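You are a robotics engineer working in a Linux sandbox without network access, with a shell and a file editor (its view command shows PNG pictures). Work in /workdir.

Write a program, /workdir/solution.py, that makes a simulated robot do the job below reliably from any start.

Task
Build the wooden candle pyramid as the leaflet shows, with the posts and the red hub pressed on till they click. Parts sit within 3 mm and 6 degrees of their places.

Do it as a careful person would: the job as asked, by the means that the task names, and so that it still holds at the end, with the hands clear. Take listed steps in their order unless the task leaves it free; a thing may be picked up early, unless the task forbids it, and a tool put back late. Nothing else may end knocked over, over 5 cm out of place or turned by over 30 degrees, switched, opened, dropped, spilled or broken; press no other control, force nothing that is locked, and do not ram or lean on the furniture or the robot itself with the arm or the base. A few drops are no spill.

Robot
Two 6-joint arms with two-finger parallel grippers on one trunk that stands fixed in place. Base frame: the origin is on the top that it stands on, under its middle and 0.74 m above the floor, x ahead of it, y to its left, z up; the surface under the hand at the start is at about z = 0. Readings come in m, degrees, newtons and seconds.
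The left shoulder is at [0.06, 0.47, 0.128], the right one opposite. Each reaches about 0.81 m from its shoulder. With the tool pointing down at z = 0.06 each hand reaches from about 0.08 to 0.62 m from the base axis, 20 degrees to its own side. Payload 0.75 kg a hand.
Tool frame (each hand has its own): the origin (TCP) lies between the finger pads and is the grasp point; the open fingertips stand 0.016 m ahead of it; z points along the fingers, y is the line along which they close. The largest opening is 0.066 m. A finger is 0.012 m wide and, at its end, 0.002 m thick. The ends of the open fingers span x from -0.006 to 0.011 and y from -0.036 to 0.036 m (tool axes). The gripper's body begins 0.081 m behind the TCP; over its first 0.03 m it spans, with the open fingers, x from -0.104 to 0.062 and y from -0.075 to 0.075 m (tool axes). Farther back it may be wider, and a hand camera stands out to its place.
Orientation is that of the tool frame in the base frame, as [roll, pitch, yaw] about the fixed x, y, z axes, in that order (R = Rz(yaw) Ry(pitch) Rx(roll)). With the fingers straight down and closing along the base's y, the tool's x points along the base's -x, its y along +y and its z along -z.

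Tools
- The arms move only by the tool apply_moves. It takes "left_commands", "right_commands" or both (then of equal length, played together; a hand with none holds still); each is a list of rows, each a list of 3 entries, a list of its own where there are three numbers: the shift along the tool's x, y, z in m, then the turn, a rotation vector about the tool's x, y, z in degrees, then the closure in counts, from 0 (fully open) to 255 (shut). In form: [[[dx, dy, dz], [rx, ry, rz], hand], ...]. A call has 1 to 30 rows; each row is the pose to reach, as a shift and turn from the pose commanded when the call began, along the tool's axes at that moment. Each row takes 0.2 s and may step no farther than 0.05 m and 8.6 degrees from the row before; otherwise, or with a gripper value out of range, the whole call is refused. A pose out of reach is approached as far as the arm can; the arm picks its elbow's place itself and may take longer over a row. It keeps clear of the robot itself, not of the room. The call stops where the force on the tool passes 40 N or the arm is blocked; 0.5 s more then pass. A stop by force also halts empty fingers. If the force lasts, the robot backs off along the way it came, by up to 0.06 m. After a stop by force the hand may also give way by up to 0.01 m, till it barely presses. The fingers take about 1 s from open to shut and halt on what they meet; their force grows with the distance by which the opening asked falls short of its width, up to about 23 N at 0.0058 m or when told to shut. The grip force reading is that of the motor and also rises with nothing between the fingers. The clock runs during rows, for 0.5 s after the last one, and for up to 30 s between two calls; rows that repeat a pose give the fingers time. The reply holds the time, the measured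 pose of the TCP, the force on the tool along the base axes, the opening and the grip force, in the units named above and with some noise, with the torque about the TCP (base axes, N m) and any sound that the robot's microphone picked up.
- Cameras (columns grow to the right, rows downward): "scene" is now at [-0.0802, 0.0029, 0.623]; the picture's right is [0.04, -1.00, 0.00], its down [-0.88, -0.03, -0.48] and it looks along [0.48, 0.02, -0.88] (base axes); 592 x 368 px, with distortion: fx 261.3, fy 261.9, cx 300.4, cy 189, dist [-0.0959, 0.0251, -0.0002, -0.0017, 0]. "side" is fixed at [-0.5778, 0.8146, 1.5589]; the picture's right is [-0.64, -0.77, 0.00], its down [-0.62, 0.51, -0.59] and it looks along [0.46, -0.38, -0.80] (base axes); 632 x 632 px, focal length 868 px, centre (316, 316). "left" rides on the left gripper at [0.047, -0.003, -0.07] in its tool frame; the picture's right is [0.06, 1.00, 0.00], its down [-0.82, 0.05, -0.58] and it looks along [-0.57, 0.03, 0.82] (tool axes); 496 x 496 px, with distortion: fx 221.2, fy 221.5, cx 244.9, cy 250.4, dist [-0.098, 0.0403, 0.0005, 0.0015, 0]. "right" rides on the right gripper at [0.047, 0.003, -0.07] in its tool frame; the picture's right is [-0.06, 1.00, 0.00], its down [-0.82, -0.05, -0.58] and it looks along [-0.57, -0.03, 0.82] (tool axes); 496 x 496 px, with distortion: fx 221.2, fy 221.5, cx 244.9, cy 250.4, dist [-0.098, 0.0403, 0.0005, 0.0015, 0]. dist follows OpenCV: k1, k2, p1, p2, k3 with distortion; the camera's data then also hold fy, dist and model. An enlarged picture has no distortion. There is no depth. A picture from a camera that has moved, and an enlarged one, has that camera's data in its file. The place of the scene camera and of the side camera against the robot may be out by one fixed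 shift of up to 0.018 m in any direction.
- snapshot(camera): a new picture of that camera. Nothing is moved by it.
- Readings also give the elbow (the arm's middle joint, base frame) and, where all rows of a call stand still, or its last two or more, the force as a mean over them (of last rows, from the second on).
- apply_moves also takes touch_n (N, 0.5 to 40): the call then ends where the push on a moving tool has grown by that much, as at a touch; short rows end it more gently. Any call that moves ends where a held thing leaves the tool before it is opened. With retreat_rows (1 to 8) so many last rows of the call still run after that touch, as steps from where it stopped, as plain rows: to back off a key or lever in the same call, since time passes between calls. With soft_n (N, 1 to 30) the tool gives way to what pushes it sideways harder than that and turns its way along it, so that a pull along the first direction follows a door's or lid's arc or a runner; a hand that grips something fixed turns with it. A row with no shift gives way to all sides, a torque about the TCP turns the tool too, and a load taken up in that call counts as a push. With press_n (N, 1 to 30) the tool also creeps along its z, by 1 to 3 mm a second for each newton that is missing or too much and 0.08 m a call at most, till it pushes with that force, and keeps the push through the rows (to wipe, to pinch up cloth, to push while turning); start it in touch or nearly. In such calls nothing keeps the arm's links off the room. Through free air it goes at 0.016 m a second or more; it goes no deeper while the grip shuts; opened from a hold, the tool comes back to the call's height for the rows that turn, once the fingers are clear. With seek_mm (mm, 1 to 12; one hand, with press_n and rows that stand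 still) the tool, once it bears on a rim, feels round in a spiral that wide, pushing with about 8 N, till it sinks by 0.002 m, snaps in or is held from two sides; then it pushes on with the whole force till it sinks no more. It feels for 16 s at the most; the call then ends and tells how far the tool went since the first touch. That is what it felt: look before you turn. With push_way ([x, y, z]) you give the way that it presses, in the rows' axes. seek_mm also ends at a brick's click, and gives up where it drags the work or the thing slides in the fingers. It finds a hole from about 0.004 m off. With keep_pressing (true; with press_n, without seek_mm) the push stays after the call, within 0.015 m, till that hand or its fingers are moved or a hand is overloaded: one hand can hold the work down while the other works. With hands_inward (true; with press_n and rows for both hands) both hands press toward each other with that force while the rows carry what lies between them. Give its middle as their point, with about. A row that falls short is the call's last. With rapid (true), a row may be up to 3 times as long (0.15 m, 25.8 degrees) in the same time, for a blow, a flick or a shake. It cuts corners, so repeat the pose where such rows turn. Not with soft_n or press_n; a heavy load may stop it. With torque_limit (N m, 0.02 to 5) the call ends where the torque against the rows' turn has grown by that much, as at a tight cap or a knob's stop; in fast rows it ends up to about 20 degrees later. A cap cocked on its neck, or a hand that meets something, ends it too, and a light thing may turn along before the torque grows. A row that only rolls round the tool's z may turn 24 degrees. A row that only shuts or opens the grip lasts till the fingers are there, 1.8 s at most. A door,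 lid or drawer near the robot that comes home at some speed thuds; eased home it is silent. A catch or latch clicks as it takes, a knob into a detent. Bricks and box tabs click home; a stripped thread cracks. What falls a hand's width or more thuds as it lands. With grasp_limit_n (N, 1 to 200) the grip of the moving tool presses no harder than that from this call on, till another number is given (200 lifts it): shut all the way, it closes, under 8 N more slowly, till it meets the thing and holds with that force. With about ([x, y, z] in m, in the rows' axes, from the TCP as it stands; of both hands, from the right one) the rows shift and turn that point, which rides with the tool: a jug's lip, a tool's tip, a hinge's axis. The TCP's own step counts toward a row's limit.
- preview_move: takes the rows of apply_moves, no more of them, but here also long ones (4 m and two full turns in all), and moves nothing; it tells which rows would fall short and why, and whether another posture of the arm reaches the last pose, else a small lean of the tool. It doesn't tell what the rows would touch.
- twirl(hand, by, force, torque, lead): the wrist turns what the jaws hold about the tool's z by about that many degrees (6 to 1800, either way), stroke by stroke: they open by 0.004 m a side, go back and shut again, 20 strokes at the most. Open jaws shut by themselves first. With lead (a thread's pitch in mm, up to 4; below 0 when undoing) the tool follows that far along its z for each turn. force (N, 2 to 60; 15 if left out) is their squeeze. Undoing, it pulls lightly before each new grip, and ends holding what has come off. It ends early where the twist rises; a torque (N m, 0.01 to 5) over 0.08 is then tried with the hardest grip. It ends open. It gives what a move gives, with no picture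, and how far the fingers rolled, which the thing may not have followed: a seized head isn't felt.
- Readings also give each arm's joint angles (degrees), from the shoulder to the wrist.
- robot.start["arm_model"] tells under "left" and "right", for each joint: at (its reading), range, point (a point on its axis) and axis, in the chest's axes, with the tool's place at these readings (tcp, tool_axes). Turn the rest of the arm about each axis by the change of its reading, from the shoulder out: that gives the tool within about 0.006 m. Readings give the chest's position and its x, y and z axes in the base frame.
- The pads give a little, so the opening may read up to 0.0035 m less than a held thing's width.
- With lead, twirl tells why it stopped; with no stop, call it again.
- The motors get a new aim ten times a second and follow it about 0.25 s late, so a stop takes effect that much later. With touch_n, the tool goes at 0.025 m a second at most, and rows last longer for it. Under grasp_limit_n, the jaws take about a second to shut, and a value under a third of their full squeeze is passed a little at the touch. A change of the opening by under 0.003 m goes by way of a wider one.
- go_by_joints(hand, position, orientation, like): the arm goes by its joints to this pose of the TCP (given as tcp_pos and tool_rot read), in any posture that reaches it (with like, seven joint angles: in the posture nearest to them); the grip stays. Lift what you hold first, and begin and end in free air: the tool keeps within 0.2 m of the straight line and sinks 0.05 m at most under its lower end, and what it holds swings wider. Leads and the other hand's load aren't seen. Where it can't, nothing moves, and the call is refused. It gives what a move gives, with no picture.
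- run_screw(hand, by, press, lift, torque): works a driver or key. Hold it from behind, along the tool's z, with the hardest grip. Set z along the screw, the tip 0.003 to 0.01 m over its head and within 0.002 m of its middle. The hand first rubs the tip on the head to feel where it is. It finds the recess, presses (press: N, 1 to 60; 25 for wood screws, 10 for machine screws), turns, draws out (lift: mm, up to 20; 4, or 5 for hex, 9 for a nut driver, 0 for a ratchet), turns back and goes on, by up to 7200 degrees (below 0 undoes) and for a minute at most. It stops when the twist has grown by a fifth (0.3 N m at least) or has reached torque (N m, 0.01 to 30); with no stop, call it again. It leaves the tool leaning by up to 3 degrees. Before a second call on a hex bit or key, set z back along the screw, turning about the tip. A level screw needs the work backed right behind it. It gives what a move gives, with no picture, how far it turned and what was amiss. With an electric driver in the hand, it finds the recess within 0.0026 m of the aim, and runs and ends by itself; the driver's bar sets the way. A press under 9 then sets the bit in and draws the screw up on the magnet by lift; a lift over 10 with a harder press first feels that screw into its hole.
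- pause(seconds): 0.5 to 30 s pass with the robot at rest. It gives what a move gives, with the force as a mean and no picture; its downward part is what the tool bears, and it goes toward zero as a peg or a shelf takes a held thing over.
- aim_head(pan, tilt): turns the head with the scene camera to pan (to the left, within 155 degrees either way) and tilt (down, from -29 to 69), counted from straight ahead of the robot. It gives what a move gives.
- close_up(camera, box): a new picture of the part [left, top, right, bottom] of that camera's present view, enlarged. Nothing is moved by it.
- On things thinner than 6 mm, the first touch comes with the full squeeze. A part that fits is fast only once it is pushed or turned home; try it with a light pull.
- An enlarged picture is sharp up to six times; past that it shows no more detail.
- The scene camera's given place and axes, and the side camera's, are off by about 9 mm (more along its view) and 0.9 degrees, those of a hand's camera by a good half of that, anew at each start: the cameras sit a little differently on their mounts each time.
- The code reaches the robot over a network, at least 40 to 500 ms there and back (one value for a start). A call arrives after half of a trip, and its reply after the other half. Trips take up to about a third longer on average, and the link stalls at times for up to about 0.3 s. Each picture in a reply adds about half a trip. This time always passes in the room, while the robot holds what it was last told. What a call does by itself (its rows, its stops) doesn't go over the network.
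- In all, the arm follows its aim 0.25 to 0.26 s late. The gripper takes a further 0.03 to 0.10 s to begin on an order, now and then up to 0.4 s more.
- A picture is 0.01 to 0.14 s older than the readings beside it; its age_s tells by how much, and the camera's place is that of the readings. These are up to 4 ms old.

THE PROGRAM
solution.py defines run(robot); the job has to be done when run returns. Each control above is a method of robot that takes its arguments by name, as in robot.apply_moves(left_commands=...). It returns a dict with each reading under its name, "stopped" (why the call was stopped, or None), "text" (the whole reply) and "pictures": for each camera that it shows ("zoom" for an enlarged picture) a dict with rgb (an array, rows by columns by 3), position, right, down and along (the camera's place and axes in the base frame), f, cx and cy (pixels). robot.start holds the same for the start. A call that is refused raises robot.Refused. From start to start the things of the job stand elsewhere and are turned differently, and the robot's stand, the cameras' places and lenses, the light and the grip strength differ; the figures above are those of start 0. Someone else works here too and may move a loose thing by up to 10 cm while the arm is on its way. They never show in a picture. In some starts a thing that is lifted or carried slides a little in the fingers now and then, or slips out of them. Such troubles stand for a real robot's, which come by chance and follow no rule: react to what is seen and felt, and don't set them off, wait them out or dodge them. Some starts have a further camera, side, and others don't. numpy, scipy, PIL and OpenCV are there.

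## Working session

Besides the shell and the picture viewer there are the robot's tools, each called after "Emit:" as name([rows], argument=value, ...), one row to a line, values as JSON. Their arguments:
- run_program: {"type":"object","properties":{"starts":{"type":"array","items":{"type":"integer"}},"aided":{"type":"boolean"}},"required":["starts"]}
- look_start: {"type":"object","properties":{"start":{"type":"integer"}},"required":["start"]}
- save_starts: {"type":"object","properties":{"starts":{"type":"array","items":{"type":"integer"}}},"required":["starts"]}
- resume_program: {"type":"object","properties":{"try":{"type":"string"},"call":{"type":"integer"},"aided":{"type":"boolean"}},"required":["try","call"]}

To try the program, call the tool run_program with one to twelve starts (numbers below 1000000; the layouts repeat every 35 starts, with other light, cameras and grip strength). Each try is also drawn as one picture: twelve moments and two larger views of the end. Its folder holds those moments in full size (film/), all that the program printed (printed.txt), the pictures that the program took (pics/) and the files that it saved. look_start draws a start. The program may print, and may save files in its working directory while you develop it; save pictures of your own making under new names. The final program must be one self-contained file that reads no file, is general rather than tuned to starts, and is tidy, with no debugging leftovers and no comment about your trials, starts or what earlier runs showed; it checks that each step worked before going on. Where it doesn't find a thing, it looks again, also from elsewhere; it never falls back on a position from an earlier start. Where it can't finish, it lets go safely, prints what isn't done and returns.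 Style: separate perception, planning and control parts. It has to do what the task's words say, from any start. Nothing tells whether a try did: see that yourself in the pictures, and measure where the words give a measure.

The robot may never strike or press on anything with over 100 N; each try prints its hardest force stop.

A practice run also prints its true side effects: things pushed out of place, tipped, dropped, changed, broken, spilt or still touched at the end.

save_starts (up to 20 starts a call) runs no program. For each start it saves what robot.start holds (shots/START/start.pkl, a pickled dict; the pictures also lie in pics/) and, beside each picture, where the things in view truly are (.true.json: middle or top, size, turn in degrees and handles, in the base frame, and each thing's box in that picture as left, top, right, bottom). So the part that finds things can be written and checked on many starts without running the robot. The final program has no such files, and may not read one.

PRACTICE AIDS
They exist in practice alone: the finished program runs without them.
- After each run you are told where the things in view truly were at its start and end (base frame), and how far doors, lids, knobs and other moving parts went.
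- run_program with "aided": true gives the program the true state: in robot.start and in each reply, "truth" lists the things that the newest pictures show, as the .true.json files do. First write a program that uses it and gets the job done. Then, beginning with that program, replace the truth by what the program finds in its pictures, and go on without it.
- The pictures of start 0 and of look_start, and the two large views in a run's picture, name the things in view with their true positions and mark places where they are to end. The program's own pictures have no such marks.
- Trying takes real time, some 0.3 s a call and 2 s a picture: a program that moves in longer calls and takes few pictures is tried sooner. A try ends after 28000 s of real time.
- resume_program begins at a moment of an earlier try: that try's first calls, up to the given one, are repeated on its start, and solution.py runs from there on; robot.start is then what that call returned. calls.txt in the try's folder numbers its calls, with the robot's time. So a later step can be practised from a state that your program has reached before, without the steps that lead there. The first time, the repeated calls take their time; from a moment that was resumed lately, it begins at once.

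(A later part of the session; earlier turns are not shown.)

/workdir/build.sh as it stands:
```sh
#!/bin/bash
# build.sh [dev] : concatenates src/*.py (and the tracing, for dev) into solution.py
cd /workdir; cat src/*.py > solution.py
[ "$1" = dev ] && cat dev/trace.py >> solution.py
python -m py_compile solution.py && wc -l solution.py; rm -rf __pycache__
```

```bash
cd /workdir && ./build.sh && python dev/names.py | grep -v "unused local"; awk 'length>130' solution.py | wc -l; grep -n "open(\|print(\|trace\|truth\|pickle" solution.py; cp -r src bak/src_ctx12a; cp solution.py bak/solution_final_ctx12a.py; cat src/o_job.py src/n_skills.py
```

```text
2634 solution.py
unused globals ['CUP_FLOOR', 'SLOT_RING', 'VANE_SEAT', 'run']
attrs unknown ['Counter', 'Refused', 'as_euler', 'as_matrix', 'as_rotvec', 'at', 'defaultdict', 'equations', 'from_euler', 'from_matrix', 'hand', 'itemgetter', 'neighbors', 'simplices', 'spot', 'start', 'suppress']
never read []
long lines []
0
2615:            print(f'Setback: {setback}')
2630:        print('Not done: ' + ', '.join(undone) if undone else 'The pyramid is built.')


# ======================================================================================
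# The job
# ======================================================================================

class Job:
    """Works through the leaflet, always from what is known now, and looks again after every setback."""

    MOST_MOVES, MOST_SETBACKS, MOST_STALLS, TILT = 160, 40, 5, 63

    def __init__(self, robot):
        self.rig = Rig(robot)
        self.scene = Scene(self.rig)
        self.eyes, self.planner = Eyes(self.rig, self.scene), Planner(self.scene)
        self.survey = Survey(self.rig, self.scene, self.eyes)
        self.worker = Worker(self.rig, self.scene, self.eyes, self.survey, self.planner)
        self.hands = list(self.rig.hands.values())
        self.move, self.intent, self.sought = None, None, set()
        self.setbacks, self.fumbles, self.stalls, self.upset, self.done = 0, 0, 0, False, False

    # ---- Knowing where everything is

    def prepare(self):
        """Clears the view, finds everything, and brings the hands' cameras and the head's into agreement."""
        for hand in self.hands:
            hand.travel([hand.parking])
        self.rig.call('aim_head', pan=0, tilt=self.TILT)
        self.survey.map_table(self.survey.overview(self.rig.head))
        self.find_lost()
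        base = self.scene.one(BASE)
        if not self.scene.known(base):
            raise Setback('the base is nowhere to be seen')
        for hand in self.hands:
            self.eyes.find_mount(hand)
            for turn in (45, 0, -45):
                tool = self.planner.outlook(hand, base.world()[:3, 3], turn)
                if tool is not None:
                    self.worker.go(hand, tool, 25)
                    self.eyes.gauge(hand.camera, base)
            self.worker.park(hand)
        self.survey.map_table(self.survey.overview(self.rig.head))

    def find_lost(self):
        """Looks with the head: into the seats, straight ahead, and if need be to both sides."""
        self.survey.search_seats(self.rig.head)
        if not self.survey.sweep(self.rig.head, self.survey.overview(self.rig.head)):
            for pan in (35, -35):
                self.rig.call('aim_head', pan=pan, tilt=self.TILT)
                if self.survey.sweep(self.rig.head, self.survey.overview(self.rig.head)):
                    break
            self.rig.call('aim_head', pan=0, tilt=self.TILT)
        self.sought = set(self.scene.lost())

    def look_about(self, kind):
        """Looks with the hands till a part of this kind is found: where it was, behind the pyramid, and all over."""
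        low, high = self.scene.table
        points = [part.world()[:3, 3] for part in self.scene.loose(kind)]
        for part in self.scene.loose(kind):
            self.scene.forget(part)
        points += [base.world()[:3, 3] + X * 60 for base in self.scene.all(BASE)]
        points += list(low + (high - low) * grid((0.65, 0.3), (0.2, 0.5, 0.8), [0]))
        for hand in sorted(self.hands, key=lambda hand: norm(hand.kinematics.shoulder - points[0])):
            for point in points:
                wanted = self.scene.free(kind) and not self.scene.loose(kind)
                tool = self.planner.outlook(hand, point, 0) if wanted else None
                if tool is not None:
                    self.worker.go(hand, tool, 25)
                    self.survey.search_seats(hand.camera)
                    self.survey.search(hand.camera, self.survey.overview(hand.camera))
            self.worker.park(hand)

    def take_stock(self, kind, thorough):
        """Checks that all is where it was, and looks for what is not."""
        doubts = self.survey.doubts() + (self.scene.loose(kind) if thorough else [])
        if doubts or thorough or set(self.scene.lost()) - self.sought:
            self.worker.park(*self.hands)
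            self.survey.recheck(doubts)
            if self.scene.lost():
                self.find_lost()
        self.sought &= set(self.scene.lost())
        if not self.scene.all(BASE):
            self.stall('the base is nowhere to be seen')

    # ---- Building

    def kind_due(self):
        return (self.scene.free() or self.scene.seats[::-1])[0].kind

    def stall(self, reason):
        self.stalls += 1
        raise Setback(reason)

    def take_next(self):
        if not self.scene.free():
            self.worker.park(*self.hands)
        self.take_stock(self.kind_due(), self.stalls > 0)
        if self.scene.free() and (self.stalls == 2 or not self.scene.loose(self.kind_due())):
            self.look_about(self.kind_due())
        self.done, kind = not self.scene.free(), self.kind_due()
        if self.done:
            return
        self.planner.leeway = 1.5 * self.stalls
        self.move = move = self.planner.next_move(kind)
        if move is None:
            self.stall(f'no {kind.name} can be brought to its place')
        self.worker.park(*(hand for hand in self.hands if hand is not move.hand))
        self.fumbles, self.stalls, self.intent = 0, 0, (move.hand, move.part.world() @ move.hold)
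        if move.part.parent is None:
            self.worker.pick(move)
        else:
            self.worker.crank(move)

    def put_load(self, hand):
        if self.fumbles == 2 or not self.scene.all(BASE):
            self.take_stock(hand.load.kind, True)
        fitting = hand.load.kind is self.kind_due() and not self.move.grip.spare and self.fumbles < 4
        place = self.planner.seat_for(hand) if fitting and (not self.fumbles or self.worker.sees_load(hand)) else None
        if place:
            self.intent = (hand, place[1] @ inverse(hand.load.frame))
            self.worker.fit(hand, *place)
        else:
            self.put_aside(hand)

    def put_aside(self, hand):
        spot = self.planner.spot_for(hand, None if self.fumbles else self.move.spot)
        if spot is None:
            self.stall(f'there is no place to put the {hand.load.kind.name}')
        self.intent = (hand, spot @ inverse(hand.load.frame))
        self.worker.set_down(hand, spot)

    def advance(self):
        loaded = [hand for hand in self.hands if hand.load]
        if loaded:
            self.put_load(loaded[0])
        else:
            self.take_next()

    def retire(self):
        """Leaves both hands empty and clear."""
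        for hand in self.hands:
            if hand.load:
                self.put_aside(hand)
        self.worker.park(*self.hands)

    def attempt(self, action):
        """Runs the action, after backing off from the last setback; tells whether it went as planned.

        A picture from which nothing can be worked out counts as a setback too."""
        self.intent = None
        try:
            for hand in self.hands if self.upset else ():
                self.worker.back_off(hand)
            self.upset = False
            action()
        except (Setback, ValueError) as setback:
            print(f'Setback: {setback}')
            self.setbacks, self.fumbles, self.upset = self.setbacks + 1, self.fumbles + 1, True
            if self.intent:
                self.planner.taboos[self.intent[0]].append(self.intent[1])
        return not self.upset

    def run(self):
        if any(self.attempt(self.prepare) for _ in range(3)):
            for _ in range(self.MOST_MOVES):
                if self.done or self.setbacks >= self.MOST_SETBACKS or self.stalls >= self.MOST_STALLS:
                    break
                self.attempt(self.advance)
        clear = any(self.attempt(self.retire) for _ in range(5))
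        missing = collections.Counter(seat.kind.name for seat in self.scene.seats if not (seat.part and seat.holds(seat.part)))
        undone = [f'fitting {count} x {name}' for name, count in missing.items()] + ['clearing the hands'] * (not clear)
        print('Not done: ' + ', '.join(undone) if undone else 'The pyramid is built.')


def run(robot):
    Job(robot).run()


# ======================================================================================
# Control: the skills. Each checks its outcome and raises a Setback if it is not as planned.
# ======================================================================================

class Worker:
    # Doubts about a part in the hand, as shifts and turns of the tool.
    GRASPED, CARRIED, SLID = (1.2, 1, 1.2, 2, 3, 2), (0.3, 0.1, 0.3, 0.2, 0.6, 0.2), (3, 1, 3, 3, 7, 3)
    BUMPED, LET_GO = (0.8, 0.3, 0.8, 1, 3.5, 1), (1.5, 1.5, 3, 3, 3, 3)
    SIDEWAYS_JOINTS = np.array([1, 0, 0, 1, 0, 1], bool)
    # How deep a part is past a rim once it has entered, in mm, and the force that tells that it bears on one, in N.
    ENTERED, BEARING = 3.3, 5

    def __init__(self, rig, scene, eyes, survey, planner):
        self.rig, self.scene, self.eyes, self.survey, self.planner = rig, scene, eyes, survey, planner
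        self.aims = collections.defaultdict(Aim)

    # ---- Getting about

    def travel(self, hand, joints, margin=14):
        route = self.planner.roadway(hand).route(hand.joints(), joints, margin)
        if route is None:
            raise Setback(f'the {hand.name} arm has no free way')
        hand.travel(route)
        if hand.load:
            hand.load.loosen(self.CARRIED, np.eye(4))

    def go(self, hand, tool, margin=14):
        self.travel(hand, hand.kinematics.solve(tool, False), margin)

    def park(self, *hands):
        for hand in hands:
            if np.abs(hand.joints() - hand.parking).max() > 8:
                self.travel(hand, hand.parking)

    def back_off(self, hand):
        """After a setback: finds out whether the load is still there, and draws back into free air."""
        if hand.load:
            hand.relax()
            if hand.gap < 3:
                self.scene.forget(hand.load)
                hand.load = None
            elif seat := self.scene.seat_of(hand.load):
                self.leave(hand, seat)
        for way in [Z] * 3 if hand.load else [-hand.world()[:3, 2]] * 2:
            if self.planner.roadway(hand).room(hand.joints()) < 8:
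                with contextlib.suppress(Setback):
                    hand.glide(moved(hand.world(), 25 * way), 8)

    # ---- Taking a part

    def reach_for(self, move):
        """Brings the open fingers round the part, looking at it twice on the way."""
        hand, part = move.hand, move.part
        planned = part.world() @ move.hold
        hand.set_gap(min(move.grip.gap, hand.opening))
        self.go(hand, planned @ shift(z=-STAND_OFF))
        hand.set_gap(move.grip.gap)
        if not self.eyes.look(hand.camera, part):
            self.scene.forget(part)
            self.survey.search(hand.camera, self.survey.overview(hand.camera))
            raise Setback(f'the {part.kind.name} is not where it was')
        tool = part.world() @ move.hold
        if self.planner.space(hand, move.grip.gap, part, leeway=2).room_along(tool, -STAND_OFF * tool[:3, 2]) < 0:
            raise Setback(f'there is no room to take the {part.kind.name} this way')
        if norm(difference(planned, tool)) > 8:
            self.go(hand, tool @ shift(z=-STAND_OFF))
        hand.approach(tool @ shift(z=-18), 14 * tool[:3, 2])
        self.eyes.look(hand.camera, part)
        goal = (part.world() @ move.hold)[:3, 3]
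        for _ in range(2):
            if norm(goal - hand.world()[:3, 3]) > 2.5:
                hand.stroke(goal - hand.world()[:3, 3])
        if norm(goal - hand.world()[:3, 3]) > 6:
            self.withdraw(hand)
            raise Setback(f'the fingers did not get round the {part.kind.name}')

    def pick(self, move):
        hand, part = move.hand, move.part
        self.reach_for(move)
        hand.grasp()
        if hand.gap < 3:
            self.scene.forget(part)
            hand.set_gap(move.grip.gap)
            raise Setback(f'the fingers missed the {part.kind.name}')
        hand.load = part.put(hand, inverse(hand.world()) @ part.world(), self.GRASPED, np.eye(4))
        part.slack = (self.SLID, np.eye(4))
        hand.glide(moved(hand.world(), Z * LIFT), 8)
        self.check_load(hand, None, squarings(part.kind, move.hold))

    def sees_load(self, hand, view=None, changes=(np.eye(4),)):
        """Measures how the load lies in the fingers, in this picture or a new one; tells whether that worked."""
        part, view = hand.load, view or self.eyes.frame(hand.camera, [hand.load])
        further = [change @ slide for change in changes for slide in slides(part.frame @ change)]
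        return hand.gap >= 3 and self.eyes.measure(hand.camera, view, part, changes, further) is not None

    def check_load(self, hand, view, changes=(np.eye(4),)):
        if not self.sees_load(hand, view, changes):
            raise Setback(f'the {hand.load.kind.name} is not in the hand as it should be')

    # ---- Fitting it

    def watch(self, hand, seat, afresh=False):
        """Measures the load and what it is to go onto in one picture; afresh, if that may have been disturbed."""
        base = self.scene.one(BASE)
        if afresh:
            base.loosen((0.5, 0.5, 0, 0, 0, 0.3))
            self.scene.right_rotor()
        view = self.eyes.frame(hand.camera, [hand.load, seat.parent])
        self.check_load(hand, view)
        if seat.kind is HUB:
            self.eyes.measure(hand.camera, view, base)
        measure = self.eyes.measure_turning if afresh and seat.parent is not base else self.eyes.measure
        if not measure(hand.camera, view, seat.parent) and not (afresh and self.eyes.is_hidden(hand.camera, view, seat.parent)):
            raise Setback(f'the {seat.parent.kind.name} is not where it was')

    def watch_from_aside(self, hand, seat):
        shaft = self.scene.all(TURNTABLE) if seat.kind is CROSSBAR else []
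        self.eyes.glance(self.rig.head, [seat.parent, hand.load, *shaft])

    def goal(self, hand, seat, offset):
        """The load's frame at this offset from its seat. Over the shaft, the crossbar goes by the shaft's tip."""
        if seat.kind is CROSSBAR and offset[2] > rim_height(CROSSBAR):
            offset = offset + (carry(self.scene.one(TURNTABLE).world(), Z * SHAFT_TOP) - seat.world()[:3, 3]) * (1, 1, 0)
        return moved(seat.nearest(hand.load.world()), offset)

    def miss(self, hand, seat, offset=0 * Z):
        """How the load lies against its goal: shifts and turns, along and across the arm and up."""
        part, goal, axes = hand.load.world(), self.goal(hand, seat, offset), rot(Z * hand.arm.joints[0])
        return np.r_[(part[:3, 3] - goal[:3, 3]) @ axes, rotvec(part @ inverse(goal)) @ axes]

    def line_up(self, hand, seat, offset, run_up):
        """Approaches the place just over the seat again and again, till the load is in line."""
        keep = False
        for attempt, slack in enumerate([*np.linspace(0.5, 1.2, 15), 2]):
            tool = self.goal(hand, seat, offset) @ inverse(hand.load.frame)
            if hand.motor_joints(moved(tool, run_up * Z))[2] < STRETCHED:
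                raise Setback(f'the seat is out of reach as the {seat.kind.name} is held')
            hand.approach(tool, -run_up * Z, keep)
            if attempt == 0:
                self.watch(hand, seat)
                self.watch_from_aside(hand, seat)
            along, across, up, roll, pitch, yaw = np.abs(self.miss(hand, seat, offset))
            sideways = across < slack and roll < 1.5 and yaw < (0.6 * slack if seat.kind is CROSSBAR else 1.5)
            if sideways and along < 1.2 * slack and pitch < 1.5 and up < 3:
                return
            keep = self.SIDEWAYS_JOINTS & sideways
        if max(along, across) > 3 or up > 6:
            raise Setback(f'the {seat.kind.name} does not come in line')

    def sink(self, hand, seat, rim, depth):
        """Lowers the load by this much past the rim, and further if it stays high in free air. Gives how far it got."""
        hand.stroke(-Z * (self.miss(hand, seat)[2] - rim + depth))
        reached = rim - self.miss(hand, seat)[2]
        if reached < self.ENTERED and hand.read('ft_force')[2] < self.BEARING:
            hand.stroke(-Z * min(depth - reached, 3.5))
        return rim - self.miss(hand, seat)[2]

    def goes_in(self, hand, seat, rim):
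        """Tries the load past the rim. The crossbar would wedge if pushed far onto one post only, so its ends are checked."""
        if seat.kind is not CROSSBAR or rim > HANDLING[CROSSBAR].rim:
            return self.sink(hand, seat, rim, 6) > self.ENTERED
        if self.sink(hand, seat, rim, 4) < 2:
            return False
        hand.load.loosen(self.BUMPED, shift(z=FINGER_TIP / 2))
        self.watch(hand, seat)
        holes = carry(inverse(seat.world()) @ hand.load.world(), np.outer((-1, 1), X * POST_SPAN))
        return holes[:, 2].max() < rim - 1.8

    def enter(self, hand, seat, rim, run_up=14):
        """Brings the load past the rim. Where it bears on the rim, it looks again and tries a little to the side."""
        held, aim = hand.load.frame, self.aims[hand, seat.kind]
        arm, sight = rot(Z * hand.arm.joints[0]), rot(Z * bearing(hand.camera.world()[:3, 2]))
        over = np.c_[arm @ X, sight @ X, seat.world()[:3, 0]] @ HANDLING[seat.kind].lead + Z * (rim + 4.5)
        aim.renew()
        for _ in range(8):
            self.line_up(hand, seat, over + sight @ (*aim.best(), 0), run_up)
            place = (sight.T @ arm @ self.miss(hand, seat, over)[:3])[:2]
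            entered = self.goes_in(hand, seat, rim)
            aim.learn(place, entered)
            if entered:
                return
            hand.glide(moved(hand.world(), Z * run_up), 5)
            hand.load.loosen(self.BUMPED, shift(z=FINGER_TIP / 2))
            self.watch(hand, seat, True)
            if norm(difference(held, hand.load.frame)[3:]) > 10:
                raise Setback(f'the {seat.kind.name} has turned in the fingers')
        raise Setback(f'the {seat.kind.name} would not go in')

    def press_home(self, hand, seat):
        clicks = self.rig.clicks
        try:
            hand.stroke(-Z * (self.miss(hand, seat)[2] + 2))
            for _ in range(10 if HANDLING[seat.kind].clicks else 3):
                if self.rig.clicks > clicks or not HANDLING[seat.kind].clicks and self.miss(hand, seat)[2] < 1:
                    break
                hand.stroke(-3 * Z)
        finally:
            seat.clicked = self.rig.clicks > clicks

    def fit(self, hand, seat, frame):
        kind, height = seat.kind, rim_height(seat.kind)
        planned = frame @ inverse(hand.load.frame)
        self.go(hand, moved(planned, Z * (height + 27)))
        self.watch(hand, seat, True)
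        self.survey.search_seats(hand.camera)
        if seat.part:
            raise Setback(f'there is a {kind.name} in that seat already')
        if norm(difference(planned, seat.nearest(frame) @ inverse(hand.load.frame))) > 15:
            raise Setback(f'the {kind.name} or its seat has shifted')
        if kind is CROSSBAR:
            self.enter(hand, seat, height)
            hand.glide(moved(seat.nearest(frame), Z * 28) @ inverse(hand.load.frame), 6)
        self.enter(hand, seat, HANDLING[kind].rim, 10 if kind is CROSSBAR else 14)
        self.press_home(hand, seat)
        if not seat.clicked:
            self.watch(hand, seat)
        if not seat.clicked and not seat.holds(hand.load):
            raise Setback(f'the {kind.name} did not go home')
        self.leave(hand, seat)

    def set_down(self, hand, frame):
        """Puts the load on the table. If it is let go leaning, it has to be found again."""
        part = hand.load
        self.go(hand, moved(frame, Z * LIFT) @ inverse(part.frame))
        self.eyes.look(hand.camera, part)
        hand.approach(moved(frame, Z * 10) @ inverse(part.frame), -14 * Z)
        hand.stroke(-Z * (part.kind.lowest(part.world()) + 2.5), 4)
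        if part.kind.leans(frame).min() < 3:
            return self.leave(hand)
        self.let_go(hand)
        self.scene.forget(part)
        return self.withdraw(hand)

    # ---- Letting go

    def let_go(self, hand, seat=None):
        part, gap = hand.load, self.planner.held_grip(hand, seat is not None).gap
        hand.relax()
        part.put(None, seat.nearest(part.world()) if seat else part.world(), self.LET_GO)
        self.scene.settle(part, self.LET_GO)
        hand.load = None
        hand.set_gap(gap)

    def withdraw(self, hand):
        hand.glide(hand.world() @ shift(z=-STAND_OFF), 10)

    def leave(self, hand, seat=None):
        """Opens the fingers, draws back and looks whether the part has stayed."""
        part = hand.load
        self.let_go(hand, seat)
        if part.kind is VANE and self.scene.rides(part):
            self.swing(hand, part)
        self.look_back(hand, part)

    def crank(self, move):
        self.reach_for(move)
        self.swing(move.hand, move.part)
        self.look_back(move.hand, move.part)

    def swing(self, hand, part):
        """With the open fingers round a part on the rotor, brings the next free seat round."""
        tools = self.planner.swing(hand, moved(hand.world(), Z), part.kind)[1]
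        if tools:
            before = hand.world()
            hand.move([hand.motor_joints(tool) for tool in tools], 0.15)
            self.scene.one(TURNTABLE).change(spin(rotvec(hand.world() @ inverse(before))[2]))

    def look_back(self, hand, part):
        self.withdraw(hand)
        if not self.eyes.look(hand.camera, part):
            self.scene.forget(part)
            raise Setback(f'the {part.kind.name} did not stay where it was put')
        self.scene.settle(part, (0.5, 0.5, 0.5, 1, 1, 1))
```

Emit:
run_program(starts=[70000,70003,70006,70009,70012,70015,70018,70021,70024,70027,70030,70033])

```text
start 70000: the program ran to its end; ended at 854 s after 532 calls; force stops 0; side effects: none; picture: runs/049_start70000/film.png
truly, at the start (base frame, m): pyramid base middle [0.394, -0.011, 0.016], turned -68.0 degrees; turntable middle [0.498, -0.279, 0.076], turned -177.0 degrees; wooden snowman middle [0.282, -0.396, 0.025], turned 106.0 degrees; wooden snowman middle [0.134, 0.05, 0.025], turned 170.0 degrees; wooden snowman middle [0.241, -0.255, 0.025], turned -145.0 degrees; small red candle middle [0.472, -0.178, 0.028], turned -52.0 degrees; small red candle middle [0.179, 0.044, 0.028], turned -81.0 degrees; red crossbar middle [0.255, 0.41, 0.006], turned -165.0 degrees; wooden vane middle [0.266, 0.544, 0.006], turned -34.0 degrees; wooden vane middle [0.145, 0.254, 0.006], turned 170.0 degrees; wooden vane middle [0.369, 0.343, 0.02], turned -180.0 degrees; wooden vane middle [0.266, 0.196, 0.006], turned 114.0 degrees; wooden vane middle [0.503, 0.31, 0.006], turned -126.0 degrees; wooden vane middle [0.494, 0.209, 0.006], turned 152.0 degrees; turned post middle [0.231, -0.109, 0.061], turned -92.0 degrees; turned post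 middle [0.508, -0.381, 0.061], turned -85.0 degrees
truly, at the end (base frame, m): pyramid base middle [0.394, -0.011, 0.016], turned -68.0 degrees; turntable middle [0.394, -0.011, 0.095], turned 16.0 degrees; wooden snowman middle [0.361, -0.003, 0.052], turned -106.0 degrees; wooden snowman middle [0.418, 0.014, 0.052], turned -140.0 degrees; wooden snowman middle [0.404, -0.043, 0.052], turned 32.0 degrees; small red candle middle [0.471, 0.02, 0.046], turned -54.0 degrees; small red candle middle [0.318, -0.042, 0.046], turned -89.0 degrees; red crossbar middle [0.395, -0.01, 0.127], turned 112.0 degrees; wooden vane middle [0.348, -0.059, 0.174], turned -134.0 degrees; wooden vane middle [0.412, -0.075, 0.174], turned -74.0 degrees; wooden vane middle [0.44, 0.037, 0.175], turned 46.0 degrees; wooden vane middle [0.459, -0.027, 0.174], turned -14.0 degrees; wooden vane middle [0.33, 0.005, 0.174], turned 166.0 degrees; wooden vane middle [0.376, 0.053, 0.175], turned 106.0 degrees; turned post middle [0.367, 0.057, 0.077], turned -69.0 degrees; turned post middle [0.422, -0.08, 0.077], turned -47.0 degrees
Setback: the turntable is not where it was
The pyramid is built.

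start 70003: the program ran to its end; ended at 945 s after 592 calls; force stops 0; side effects: none; picture: runs/049_start70003/film.png
truly, at the start (base frame, m): pyramid base middle [0.331, -0.063, 0.016], turned -88.0 degrees; turntable middle [0.431, -0.263, 0.076], turned -6.0 degrees; wooden snowman middle [0.438, -0.43, 0.025], turned -104.0 degrees; wooden snowman middle [0.516, -0.27, 0.025], turned 99.0 degrees; wooden snowman middle [0.278, -0.387, 0.025], turned 106.0 degrees; small red candle middle [0.403, -0.35, 0.028], turned 125.0 degrees; small red candle middle [0.297, -0.289, 0.028], turned 122.0 degrees; red crossbar middle [0.275, 0.159, 0.006], turned -90.0 degrees; wooden vane middle [0.502, 0.411, 0.006], turned 67.0 degrees; wooden vane middle [0.388, 0.448, 0.006], turned 62.0 degrees; wooden vane middle [0.285, 0.347, 0.006], turned 106.0 degrees; wooden vane middle [0.369, 0.193, 0.02], turned -180.0 degrees; wooden vane middle [0.493, 0.164, 0.006], turned -58.0 degrees; wooden vane middle [0.161, 0.151, 0.006], turned 125.0 degrees; turned post middle [0.245, -0.315, 0.061], turned -87.0 degrees; turned post middle [0.505, -0.463, 0.061], turned -88.0 degrees
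truly, at the end (base frame, m): pyramid base middle [0.331, -0.063, 0.016], turned -88.0 degrees; turntable middle [0.331, -0.063, 0.095], turned 152.0 degrees; wooden snowman middle [0.297, -0.064, 0.052], turned -84.0 degrees; wooden snowman middle [0.347, -0.033, 0.052], turned -34.0 degrees; wooden snowman middle [0.349, -0.092, 0.052], turned 150.0 degrees; small red candle middle [0.413, -0.061, 0.046], turned 144.0 degrees; small red candle middle [0.249, -0.065, 0.046], turned 150.0 degrees; red crossbar middle [0.331, -0.063, 0.127], turned -88.0 degrees; wooden vane middle [0.336, 0.004, 0.174], turned 85.0 degrees; wooden vane middle [0.276, -0.025, 0.175], turned 145.0 degrees; wooden vane middle [0.271, -0.091, 0.175], turned -155.0 degrees; wooden vane middle [0.325, -0.129, 0.174], turned -95.0 degrees; wooden vane middle [0.391, -0.034, 0.175], turned 25.0 degrees; wooden vane middle [0.385, -0.101, 0.174], turned -35.0 degrees; turned post middle [0.329, 0.011, 0.077], turned -70.0 degrees; turned post middle [0.333, -0.137, 0.077], turned -34.0 degrees
The pyramid is built.

start 70006: the program ran to its end; ended at 863 s after 514 calls; force stops 0; side effects: none; picture: runs/049_start70006/film.png
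truly, at the start (base frame, m): pyramid base middle [0.398, 0.03, 0.016], turned -91.0 degrees; turntable middle [0.426, -0.262, 0.076], turned 168.0 degrees; wooden snowman middle [0.552, -0.146, 0.025], turned -19.0 degrees; wooden snowman middle [0.116, -0.282, 0.025], turned 104.0 degrees; wooden snowman middle [0.557, -0.192, 0.025], turned -78.0 degrees; small red candle middle [0.566, -0.334, 0.028], turned 27.0 degrees; small red candle middle [0.201, -0.169, 0.028], turned -165.0 degrees; red crossbar middle [0.258, 0.281, 0.006], turned -89.0 degrees; wooden vane middle [0.275, 0.524, 0.006], turned 14.0 degrees; wooden vane middle [0.37, 0.393, 0.02], turned -180.0 degrees; wooden vane middle [0.37, 0.343, 0.02], turned -180.0 degrees; wooden vane middle [0.139, 0.196, 0.006], turned 84.0 degrees; wooden vane middle [0.494, 0.312, 0.006], turned -116.0 degrees; wooden vane middle [0.326, 0.261, 0.006], turned 36.0 degrees; turned post middle [0.24, -0.127, 0.061], turned -115.0 degrees; turned post middle [0.406, -0.38, 0.061], turned -92.0 degrees
truly, at the end (base frame, m): pyramid base middle [0.398, 0.03, 0.016], turned -91.0 degrees; turntable middle [0.398, 0.031, 0.095], turned -12.0 degrees; wooden snowman middle [0.391, -0.003, 0.052], turned 63.0 degrees; wooden snowman middle [0.373, 0.054, 0.052], turned -148.0 degrees; wooden snowman middle [0.431, 0.042, 0.052], turned 76.0 degrees; small red candle middle [0.316, 0.031, 0.046], turned 78.0 degrees; small red candle middle [0.48, 0.029, 0.046], turned 161.0 degrees; red crossbar middle [0.399, 0.031, 0.127], turned -91.0 degrees; wooden vane middle [0.402, -0.035, 0.174], turned -87.0 degrees; wooden vane middle [0.343, -0.006, 0.174], turned -147.0 degrees; wooden vane middle [0.457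, 0.001, 0.174], turned -27.0 degrees; wooden vane middle [0.454, 0.067, 0.174], turned 33.0 degrees; wooden vane middle [0.339, 0.061, 0.174], turned 153.0 degrees; wooden vane middle [0.395, 0.097, 0.175], turned 93.0 degrees; turned post middle [0.399, 0.104, 0.077], turned -86.0 degrees; turned post middle [0.397, -0.044, 0.077], turned -61.0 degrees
The pyramid is built.

start 70009: the program ran to its end; ended at 1232 s after 703 calls; force stops 0; side effects: none; picture: runs/049_start70009/film.png
truly, at the start (base frame, m): pyramid base middle [0.34, 0.023, 0.016], turned -90.0 degrees; turntable middle [0.527, -0.154, 0.076], turned 71.0 degrees; wooden snowman middle [0.236, -0.26, 0.025], turned -178.0 degrees; wooden snowman middle [0.181, 0.111, 0.025], turned 80.0 degrees; wooden snowman middle [0.522, -0.355, 0.025], turned 89.0 degrees; small red candle middle [0.351, -0.116, 0.028], turned 4.0 degrees; small red candle middle [0.398, -0.31, 0.028], turned 157.0 degrees; red crossbar middle [0.149, 0.209, 0.006], turned 25.0 degrees; wooden vane middle [0.512, 0.08, 0.006], turned -80.0 degrees; wooden vane middle [0.495, 0.313, 0.006], turned 173.0 degrees; wooden vane middle [0.498, 0.492, 0.006], turned 26.0 degrees; wooden vane middle [0.351, 0.29, 0.02], turned -178.0 degrees; wooden vane middle [0.141, 0.337, 0.006], turned 44.0 degrees; wooden vane middle [0.469, 0.231, 0.006], turned 47.0 degrees; turned post middle [0.351, -0.255, 0.061], turned -127.0 degrees; turned post middle [0.524, -0.317, 0.061], turned -91.0 degrees
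truly, at the end (base frame, m): pyramid base middle [0.34, 0.023, 0.016], turned -90.0 degrees; turntable middle [0.341, 0.023, 0.095], turned -57.0 degrees; wooden snowman middle [0.312, 0.004, 0.052], turned -160.0 degrees; wooden snowman middle [0.338, 0.057, 0.052], turned -120.0 degrees; wooden snowman middle [0.372, 0.008, 0.052], turned -134.0 degrees; small red candle middle [0.259, 0.023, 0.046], turned 31.0 degrees; small red candle middle [0.423, 0.023, 0.046], turned -106.0 degrees; red crossbar middle [0.341, 0.023, 0.127], turned 90.0 degrees; wooden vane middle [0.328, -0.042, 0.174], turned -102.0 degrees; wooden vane middle [0.39, -0.021, 0.174], turned -42.0 degrees; wooden vane middle [0.278, 0.002, 0.174], turned -162.0 degrees; wooden vane middle [0.404, 0.044, 0.174], turned 18.0 degrees; wooden vane middle [0.354, 0.088, 0.175], turned 78.0 degrees; wooden vane middle [0.291, 0.067, 0.174], turned 138.0 degrees; turned post middle [0.34, 0.097, 0.077], turned -98.0 degrees; turned post middle [0.34, -0.051, 0.077], turned -48.0 degrees
Setback: the right arm has no free way
The pyramid is built.

start 70012: the program ran to its end; ended at 1109 s after 624 calls; force stops 0; side effects: none; picture: runs/049_start70012/film.png
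truly, at the start (base frame, m): pyramid base middle [0.214, -0.001, 0.016], turned 80.0 degrees; turntable middle [0.408, -0.141, 0.076], turned 92.0 degrees; wooden snowman middle [0.465, 0.01, 0.025], turned 59.0 degrees; wooden snowman middle [0.139, -0.357, 0.025], turned -72.0 degrees; wooden snowman middle [0.212, -0.463, 0.025], turned 40.0 degrees; small red candle middle [0.161, -0.15, 0.028], turned 21.0 degrees; small red candle middle [0.405, 0.086, 0.028], turned 115.0 degrees; red crossbar middle [0.182, 0.271, 0.006], turned 123.0 degrees; wooden vane middle [0.224, 0.484, 0.006], turned 20.0 degrees; wooden vane middle [0.489, 0.145, 0.006], turned 122.0 degrees; wooden vane middle [0.356, 0.339, 0.02], turned 176.0 degrees; wooden vane middle [0.493, 0.406, 0.006], turned 54.0 degrees; wooden vane middle [0.349, 0.239, 0.02], turned 176.0 degrees; wooden vane middle [0.346, 0.189, 0.02], turned 176.0 degrees; turned post middle [0.264, -0.175, 0.061], turned -99.0 degrees; turned post middle [0.339, -0.323, 0.061], turned -93.0 degrees
truly, at the end (base frame, m): pyramid base middle [0.214, -0.001, 0.016], turned 80.0 degrees; turntable middle [0.214, -0.001, 0.095], turned 10.0 degrees; wooden snowman middle [0.182, 0.011, 0.052], turned 23.0 degrees; wooden snowman middle [0.22, -0.035, 0.052], turned 56.0 degrees; wooden snowman middle [0.241, 0.021, 0.052], turned -41.0 degrees; small red candle middle [0.295, -0.015, 0.046], turned -25.0 degrees; small red candle middle [0.133, 0.013, 0.046], turned 72.0 degrees; red crossbar middle [0.214, -0.001, 0.127], turned 80.0 degrees; wooden vane middle [0.154, -0.03, 0.175], turned -155.0 degrees; wooden vane middle [0.274, 0.027, 0.174], turned 25.0 degrees; wooden vane middle [0.269, -0.039,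 0.175], turned -35.0 degrees; wooden vane middle [0.159, 0.037, 0.175], turned 145.0 degrees; wooden vane middle [0.209, -0.067, 0.175], turned -95.0 degrees; wooden vane middle [0.22, 0.065, 0.174], turned 85.0 degrees; turned post middle [0.227, 0.072, 0.077], turned -109.0 degrees; turned post middle [0.202, -0.074, 0.077], turned -45.0 degrees
Setback: the fingers did not get round the vane
Setback: the vane is not where it was
Setback: the fingers missed the vane
Setback: the fingers did not get round the vane
Setback: the fingers did not get round the vane
Setback: the fingers did not get round the vane
Setback: the fingers missed the vane
Setback: no vane can be brought to its place
The pyramid is built.

start 70015: the program ran to its end; ended at 837 s after 516 calls; force stops 0; side effects: none; picture: runs/049_start70015/film.png
truly, at the start (base frame, m): pyramid base middle [0.34, 0.043, 0.016], turned 176.0 degrees; turntable middle [0.179, -0.281, 0.076], turned 55.0 degrees; wooden snowman middle [0.148, -0.109, 0.025], turned 121.0 degrees; wooden snowman middle [0.48, -0.351, 0.025], turned 172.0 degrees; wooden snowman middle [0.342, -0.38, 0.025], turned -118.0 degrees; small red candle middle [0.295, -0.103, 0.028], turned 121.0 degrees; small red candle middle [0.384, -0.484, 0.028], turned -103.0 degrees; red crossbar middle [0.17, 0.296, 0.006], turned 72.0 degrees; wooden vane middle [0.239, 0.557, 0.006], turned -33.0 degrees; wooden vane middle [0.303, 0.36, 0.006], turned 171.0 degrees; wooden vane middle [0.523, 0.07, 0.006], turned -75.0 degrees; wooden vane middle [0.497, 0.238, 0.006], turned 116.0 degrees; wooden vane middle [0.37, 0.243, 0.02], turned 180.0 degrees; wooden vane middle [0.497, 0.347, 0.006], turned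 -13.0 degrees; turned post middle [0.281, -0.174, 0.061], turned -104.0 degrees; turned post middle [0.401, -0.257, 0.061], turned -110.0 degrees
truly, at the end (base frame, m): pyramid base middle [0.34, 0.043, 0.016], turned 176.0 degrees; turntable middle [0.34, 0.043, 0.095], turned 87.0 degrees; wooden snowman middle [0.322, 0.014, 0.052], turned -96.0 degrees; wooden snowman middle [0.375, 0.042, 0.052], turned 40.0 degrees; wooden snowman middle [0.325, 0.074, 0.052], turned -150.0 degrees; small red candle middle [0.346, 0.124, 0.046], turned 143.0 degrees; small red candle middle [0.335, -0.039, 0.046], turned -42.0 degrees; red crossbar middle [0.341, 0.043, 0.127], turned 176.0 degrees; wooden vane middle [0.306, -0.013, 0.174], turned -121.0 degrees; wooden vane middle [0.372, -0.015, 0.175], turned -61.0 degrees; wooden vane middle [0.274, 0.044, 0.174], turned 179.0 degrees; wooden vane middle [0.375, 0.1, 0.175], turned 59.0 degrees; wooden vane middle [0.407, 0.041, 0.175], turned -1.0 degrees; wooden vane middle [0.309, 0.101, 0.174], turned 119.0 degrees; turned post middle [0.414, 0.038, 0.077], turned -122.0 degrees; turned post middle [0.266, 0.048, 0.077], turned -70.0 degrees
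The pyramid is built.

start 70018: the program ran to its end; ended at 1112 s after 572 calls; force stops 0; side effects: none; picture: runs/049_start70018/film.png
truly, at the start (base frame, m): pyramid base middle [0.294, -0.03, 0.016], turned 12.0 degrees; turntable middle [0.349, -0.287, 0.076], turned 175.0 degrees; wooden snowman middle [0.635, -0.193, 0.025], turned 29.0 degrees; wooden snowman middle [0.057, -0.136, 0.025], turned -55.0 degrees; wooden snowman middle [0.152, -0.251, 0.025], turned -82.0 degrees; small red candle middle [0.268, -0.256, 0.028], turned -27.0 degrees; small red candle middle [0.457, -0.461, 0.028], turned 8.0 degrees; red crossbar middle [0.237, 0.414, 0.006], turned 106.0 degrees; wooden vane middle [0.476, 0.238, 0.006], turned 75.0 degrees; wooden vane middle [0.511, 0.392, 0.006], turned -96.0 degrees; wooden vane middle [0.34, 0.518, 0.006], turned -84.0 degrees; wooden vane middle [0.367, 0.299, 0.02], turned 178.0 degrees; wooden vane middle [0.495, 0.004, 0.006], turned -98.0 degrees; wooden vane middle [0.167, 0.204, 0.006], turned 41.0 degrees; turned post middle [0.388, -0.183, 0.061], turned -100.0 degrees; turned post middle [0.519, -0.405, 0.061], turned -116.0 degrees
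truly, at the end (base frame, m): pyramid base middle [0.294, -0.03, 0.016], turned 12.0 degrees; turntable middle [0.294, -0.029, 0.095], turned -126.0 degrees; wooden snowman middle [0.326, -0.015, 0.052], turned -160.0 degrees; wooden snowman middle [0.291, -0.063, 0.052], turned 167.0 degrees; wooden snowman middle [0.267, -0.01, 0.052], turned -151.0 degrees; small red candle middle [0.278, 0.05, 0.046], turned -64.0 degrees; small red candle middle [0.311, -0.11, 0.046], turned 60.0 degrees; red crossbar middle [0.295, -0.029, 0.127], turned 12.0 degrees; wooden vane middle [0.355, -0.002, 0.175], turned 24.0 degrees; wooden vane middle [0.301, 0.037, 0.175], turned 84.0 degrees; wooden vane middle [0.234, -0.057, 0.174], turned -156.0 degrees; wooden vane middle [0.288, -0.095, 0.174], turned -96.0 degrees; wooden vane middle [0.24, 0.009, 0.174], turned 144.0 degrees; wooden vane middle [0.348, -0.068, 0.174], turned -36.0 degrees; turned post middle [0.367, -0.015, 0.077], turned -103.0 degrees; turned post middle [0.222, -0.045, 0.077], turned -62.0 degrees
The pyramid is built.

start 70021: the program ran to its end; ended at 1126 s after 593 calls; force stops 0; side effects: none; picture: runs/049_start70021/film.png
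truly, at the start (base frame, m): pyramid base middle [0.34, -0.077, 0.016], turned -90.0 degrees; turntable middle [0.408, -0.267, 0.076], turned -72.0 degrees; wooden snowman middle [0.537, -0.243, 0.025], turned -34.0 degrees; wooden snowman middle [0.228, -0.333, 0.025], turned 45.0 degrees; wooden snowman middle [0.085, -0.287, 0.025], turned 157.0 degrees; small red candle middle [0.407, -0.534, 0.028], turned 145.0 degrees; small red candle middle [0.237, -0.509, 0.028], turned -95.0 degrees; red crossbar middle [0.185, -0.115, 0.006], turned 102.0 degrees; wooden vane middle [0.161, 0.262, 0.006], turned -111.0 degrees; wooden vane middle [0.39, 0.294, 0.02], turned -180.0 degrees; wooden vane middle [0.301, 0.338, 0.006], turned -102.0 degrees; wooden vane middle [0.491, 0.065, 0.006], turned 65.0 degrees; wooden vane middle [0.123, 0.101, 0.006], turned -102.0 degrees; wooden vane middle [0.194, 0.121, 0.006], turned 62.0 degrees; turned post middle [0.297, -0.343, 0.061], turned -67.0 degrees; turned post middle [0.276, -0.445, 0.061], turned -115.0 degrees
truly, at the end (base frame, m): pyramid base middle [0.34, -0.077, 0.016], turned -90.0 degrees; turntable middle [0.34, -0.077, 0.095], turned 138.0 degrees; wooden snowman middle [0.363, -0.052, 0.052], turned 101.0 degrees; wooden snowman middle [0.35, -0.109, 0.052], turned -146.0 degrees; wooden snowman middle [0.306, -0.069, 0.052], turned 39.0 degrees; small red candle middle [0.422, -0.077, 0.046], turned -154.0 degrees; small red candle middle [0.258, -0.077, 0.046], turned 72.0 degrees; red crossbar middle [0.34, -0.078, 0.127], turned 90.0 degrees; wooden vane middle [0.277, -0.097, 0.174], turned -162.0 degrees; wooden vane middle [0.326, -0.142, 0.175], turned -102.0 degrees; wooden vane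 middle [0.29, -0.033, 0.175], turned 138.0 degrees; wooden vane middle [0.353, -0.012, 0.174], turned 78.0 degrees; wooden vane middle [0.389, -0.121, 0.174], turned -42.0 degrees; wooden vane middle [0.403, -0.056, 0.175], turned 18.0 degrees; turned post middle [0.34, -0.003, 0.077], turned -38.0 degrees; turned post middle [0.34, -0.151, 0.077], turned -70.0 degrees
The pyramid is built.

start 70024: the program ran to its end; ended at 70 s after 96 calls; force stops 0; side effects: none; picture: runs/049_start70024/film.png
truly, at the start (base frame, m): pyramid base middle [0.34, -0.077, 0.016], turned -90.0 degrees; turntable middle [0.511, -0.256, 0.076], turned 83.0 degrees; wooden snowman middle [0.407, -0.248, 0.025], turned 2.0 degrees; wooden snowman middle [0.163, -0.316, 0.025], turned -42.0 degrees; wooden snowman middle [0.497, -0.409, 0.025], turned 19.0 degrees; small red candle middle [0.292, -0.43, 0.028], turned 96.0 degrees; small red candle middle [0.367, -0.534, 0.028], turned 63.0 degrees; red crossbar middle [0.266, 0.141, 0.006], turned -92.0 degrees; wooden vane middle [0.263, 0.364, 0.006], turned 160.0 degrees; wooden vane middle [0.515, 0.28, 0.006], turned -95.0 degrees; wooden vane middle [0.353, 0.278, 0.02], turned -179.0 degrees; wooden vane middle [0.498, 0.108, 0.006], turned 155.0 degrees; wooden vane middle [0.145, 0.096, 0.006], turned -140.0 degrees; wooden vane middle [0.159, 0.258, 0.006], turned 89.0 degrees; turned post middle [0.196, -0.233, 0.061], turned -119.0 degrees; turned post middle [0.394, -0.44, 0.061], turned -100.0 degrees
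truly, at the end (base frame, m): pyramid base middle [0.34, -0.077, 0.016], turned -90.0 degrees; turntable middle [0.511, -0.256, 0.076], turned 83.0 degrees; wooden snowman middle [0.407, -0.248, 0.025], turned 2.0 degrees; wooden snowman middle [0.163, -0.316, 0.025], turned -42.0 degrees; wooden snowman middle [0.497, -0.409, 0.025], turned 19.0 degrees; small red candle middle [0.292, -0.43, 0.028], turned 96.0 degrees; small red candle middle [0.367, -0.534, 0.028], turned 63.0 degrees; red crossbar middle [0.266, 0.141, 0.006], turned -92.0 degrees; wooden vane middle [0.263, 0.364, 0.006], turned 160.0 degrees; wooden vane middle [0.515, 0.28, 0.006], turned -95.0 degrees; wooden vane middle [0.353, 0.278, 0.02], turned -179.0 degrees; wooden vane middle [0.498, 0.108, 0.006], turned 155.0 degrees; wooden vane middle [0.145, 0.096, 0.006], turned -140.0 degrees; wooden vane middle [0.159, 0.258, 0.006], turned 89.0 degrees; turned post middle [0.196, -0.233, 0.061], turned -119.0 degrees; turned post middle [0.394, -0.44, 0.061], turned -100.0 degrees
Setback: the base is nowhere to be seen
Setback: the base is nowhere to be seen
Setback: the base is nowhere to be seen
Not done: fitting 1 x turntable, fitting 3 x snowman, fitting 2 x post, fitting 2 x candle, fitting 1 x crossbar, fitting 1 x hub, fitting 6 x vane

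start 70027: the program ran to its end; ended at 1176 s after 600 calls; force stops 0; side effects: none; picture: runs/049_start70027/film.png
truly, at the start (base frame, m): pyramid base middle [0.219, -0.121, 0.016], turned -98.0 degrees; turntable middle [0.469, -0.293, 0.076], turned -58.0 degrees; wooden snowman middle [0.24, -0.288, 0.025], turned 107.0 degrees; wooden snowman middle [0.316, -0.332, 0.025], turned 30.0 degrees; wooden snowman middle [0.379, -0.099, 0.025], turned -35.0 degrees; small red candle middle [0.19, -0.622, 0.028], turned -160.0 degrees; small red candle middle [0.175, -0.328, 0.028], turned 142.0 degrees; red crossbar middle [0.025, 0.305, 0.006], turned -103.0 degrees; wooden vane middle [0.339, 0.445, 0.006], turned -6.0 degrees; wooden vane middle [0.216, 0.275, 0.02], turned -178.0 degrees; wooden vane middle [0.37, 0.314, 0.006], turned -98.0 degrees; wooden vane middle [0.215, 0.185, 0.006], turned 86.0 degrees; wooden vane middle [0.129, 0.119, 0.006], turned -93.0 degrees; wooden vane middle [0.34, 0.105, 0.006], turned 82.0 degrees; turned post middle [0.102, -0.306, 0.061], turned -88.0 degrees; turned post middle [0.307, -0.438, 0.061], turned -127.0 degrees
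truly, at the end (base frame, m): pyramid base middle [0.219, -0.12, 0.016], turned -98.0 degrees; turntable middle [0.219, -0.121, 0.095], turned -178.0 degrees; wooden snowman middle [0.249, -0.136, 0.052], turned -117.0 degrees; wooden snowman middle [0.191, -0.139, 0.052], turned 121.0 degrees; wooden snowman middle [0.218, -0.087, 0.052], turned -107.0 degrees; small red candle middle [0.301, -0.131, 0.046], turned 76.0 degrees; small red candle middle [0.138, -0.109, 0.046], turned -100.0 degrees; red crossbar middle [0.22, -0.12, 0.127], turned -98.0 degrees; wooden vane middle [0.286, -0.117, 0.174], turned 3.0 degrees; wooden vane middle [0.25, -0.062, 0.175], turned 63.0 degrees; wooden vane middle [0.255, -0.177, 0.175], turned -57.0 degrees; wooden vane middle [0.189, -0.18, 0.174], turned -117.0 degrees; wooden vane middle [0.153, -0.125, 0.174], turned -177.0 degrees; wooden vane middle [0.183, -0.065, 0.174], turned 123.0 degrees; turned post middle [0.229, -0.047, 0.077], turned 9.0 degrees; turned post middle [0.209, -0.194, 0.077], turned -72.0 degrees
The pyramid is built.

start 70030: the program ran to its end; ended at 879 s after 570 calls; force stops 0; side effects: none; picture: runs/049_start70030/film.png
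truly, at the start (base frame, m): pyramid base middle [0.328, 0.007, 0.016], turned -96.0 degrees; turntable middle [0.439, -0.256, 0.076], turned -82.0 degrees; wooden snowman middle [0.527, -0.272, 0.025], turned -154.0 degrees; wooden snowman middle [0.225, -0.152, 0.025], turned -12.0 degrees; wooden snowman middle [0.293, -0.311, 0.025], turned 116.0 degrees; small red candle middle [0.439, -0.456, 0.028], turned 104.0 degrees; small red candle middle [0.183, 0.051, 0.028], turned -10.0 degrees; red crossbar middle [0.142, 0.215, 0.006], turned 0.0 degrees; wooden vane middle [0.401, 0.546, 0.006], turned 21.0 degrees; wooden vane middle [0.37, 0.393, 0.02], turned 180.0 degrees; wooden vane middle [0.252, 0.398, 0.006], turned -59.0 degrees; wooden vane middle [0.316, 0.275, 0.006], turned 151.0 degrees; wooden vane middle [0.492, 0.322, 0.006], turned 132.0 degrees; wooden vane middle [0.19, 0.273, 0.006], turned 140.0 degrees; turned post middle [0.438, -0.164, 0.061], turned -62.0 degrees; turned post middle [0.387, -0.373, 0.061], turned -57.0 degrees
truly, at the end (base frame, m): pyramid base middle [0.328, 0.007, 0.016], turned -96.0 degrees; turntable middle [0.328, 0.007, 0.095], turned 85.0 degrees; wooden snowman middle [0.362, 0.004, 0.052], turned 66.0 degrees; wooden snowman middle [0.309, -0.021, 0.052], turned 147.0 degrees; wooden snowman middle [0.314, 0.038, 0.052], turned 49.0 degrees; small red candle middle [0.409, -0.003, 0.046], turned 146.0 degrees; small red candle middle [0.246, 0.015, 0.046], turned -12.0 degrees; red crossbar middle [0.328, 0.007, 0.127], turned -96.0 degrees; wooden vane middle [0.393, 0.018, 0.175], turned 10.0 degrees; wooden vane middle [0.285, 0.058, 0.175], turned 130.0 degrees; wooden vane middle [0.305, -0.055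, 0.174], turned -110.0 degrees; wooden vane middle [0.262, -0.005, 0.174], turned -170.0 degrees; wooden vane middle [0.351, 0.069, 0.175], turned 70.0 degrees; wooden vane middle [0.37, -0.044, 0.174], turned -50.0 degrees; turned post middle [0.32, -0.067, 0.077], turned -54.0 degrees; turned post middle [0.336, 0.08, 0.077], turned 27.0 degrees
Setback: the vane or its seat has shifted
The pyramid is built.

start 70033: the program ran to its end; ended at 1262 s after 621 calls; force stops 0; side effects: none; picture: runs/049_start70033/film.png
truly, at the start (base frame, m): pyramid base middle [0.267, -0.141, 0.016], turned -174.0 degrees; turntable middle [0.521, -0.247, 0.076], turned 145.0 degrees; wooden snowman middle [0.229, -0.356, 0.025], turned -30.0 degrees; wooden snowman middle [0.552, -0.449, 0.025], turned -124.0 degrees; wooden snowman middle [0.201, -0.419, 0.025], turned -134.0 degrees; small red candle middle [0.391, -0.392, 0.028], turned 141.0 degrees; small red candle middle [0.312, -0.342, 0.028], turned -80.0 degrees; red crossbar middle [0.181, 0.298, 0.006], turned 155.0 degrees; wooden vane middle [0.287, 0.451, 0.006], turned 138.0 degrees; wooden vane middle [0.369, 0.293, 0.02], turned 180.0 degrees; wooden vane middle [0.485, -0.013, 0.006], turned 154.0 degrees; wooden vane middle [0.302, 0.164, 0.006], turned 74.0 degrees; wooden vane middle [0.491, 0.144, 0.006], turned 101.0 degrees; wooden vane middle [0.205, 0.131, 0.006], turned 100.0 degrees; turned post middle [0.314, -0.295, 0.061], turned -109.0 degrees; turned post middle [0.435, -0.475, 0.061], turned -78.0 degrees
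truly, at the end (base frame, m): pyramid base middle [0.267, -0.14, 0.016], turned -174.0 degrees; turntable middle [0.267, -0.14, 0.095], turned -68.0 degrees; wooden snowman middle [0.294, -0.161, 0.052], turned 125.0 degrees; wooden snowman middle [0.271, -0.106, 0.052], turned 150.0 degrees; wooden snowman middle [0.235, -0.153, 0.052], turned 83.0 degrees; small red candle middle [0.258, -0.058, 0.046], turned -174.0 degrees; small red candle middle [0.277, -0.221, 0.046], turned -49.0 degrees; red crossbar middle [0.266, -0.14, 0.127], turned 6.0 degrees; wooden vane middle [0.277, -0.075, 0.174], turned 81.0 degrees; wooden vane middle [0.257, -0.206, 0.174], turned -99.0 degrees; wooden vane middle [0.318, -0.182, 0.174], turned -39.0 degrees; wooden vane middle [0.205, -0.164, 0.175], turned -159.0 degrees; wooden vane middle [0.215, -0.099, 0.174], turned 141.0 degrees; wooden vane middle [0.329, -0.116, 0.174], turned 21.0 degrees; turned post middle [0.341, -0.132, 0.077], turned -104.0 degrees; turned post middle [0.193, -0.148, 0.077], turned -13.0 degrees
Setback: the hub is not where it was
The pyramid is built.
```

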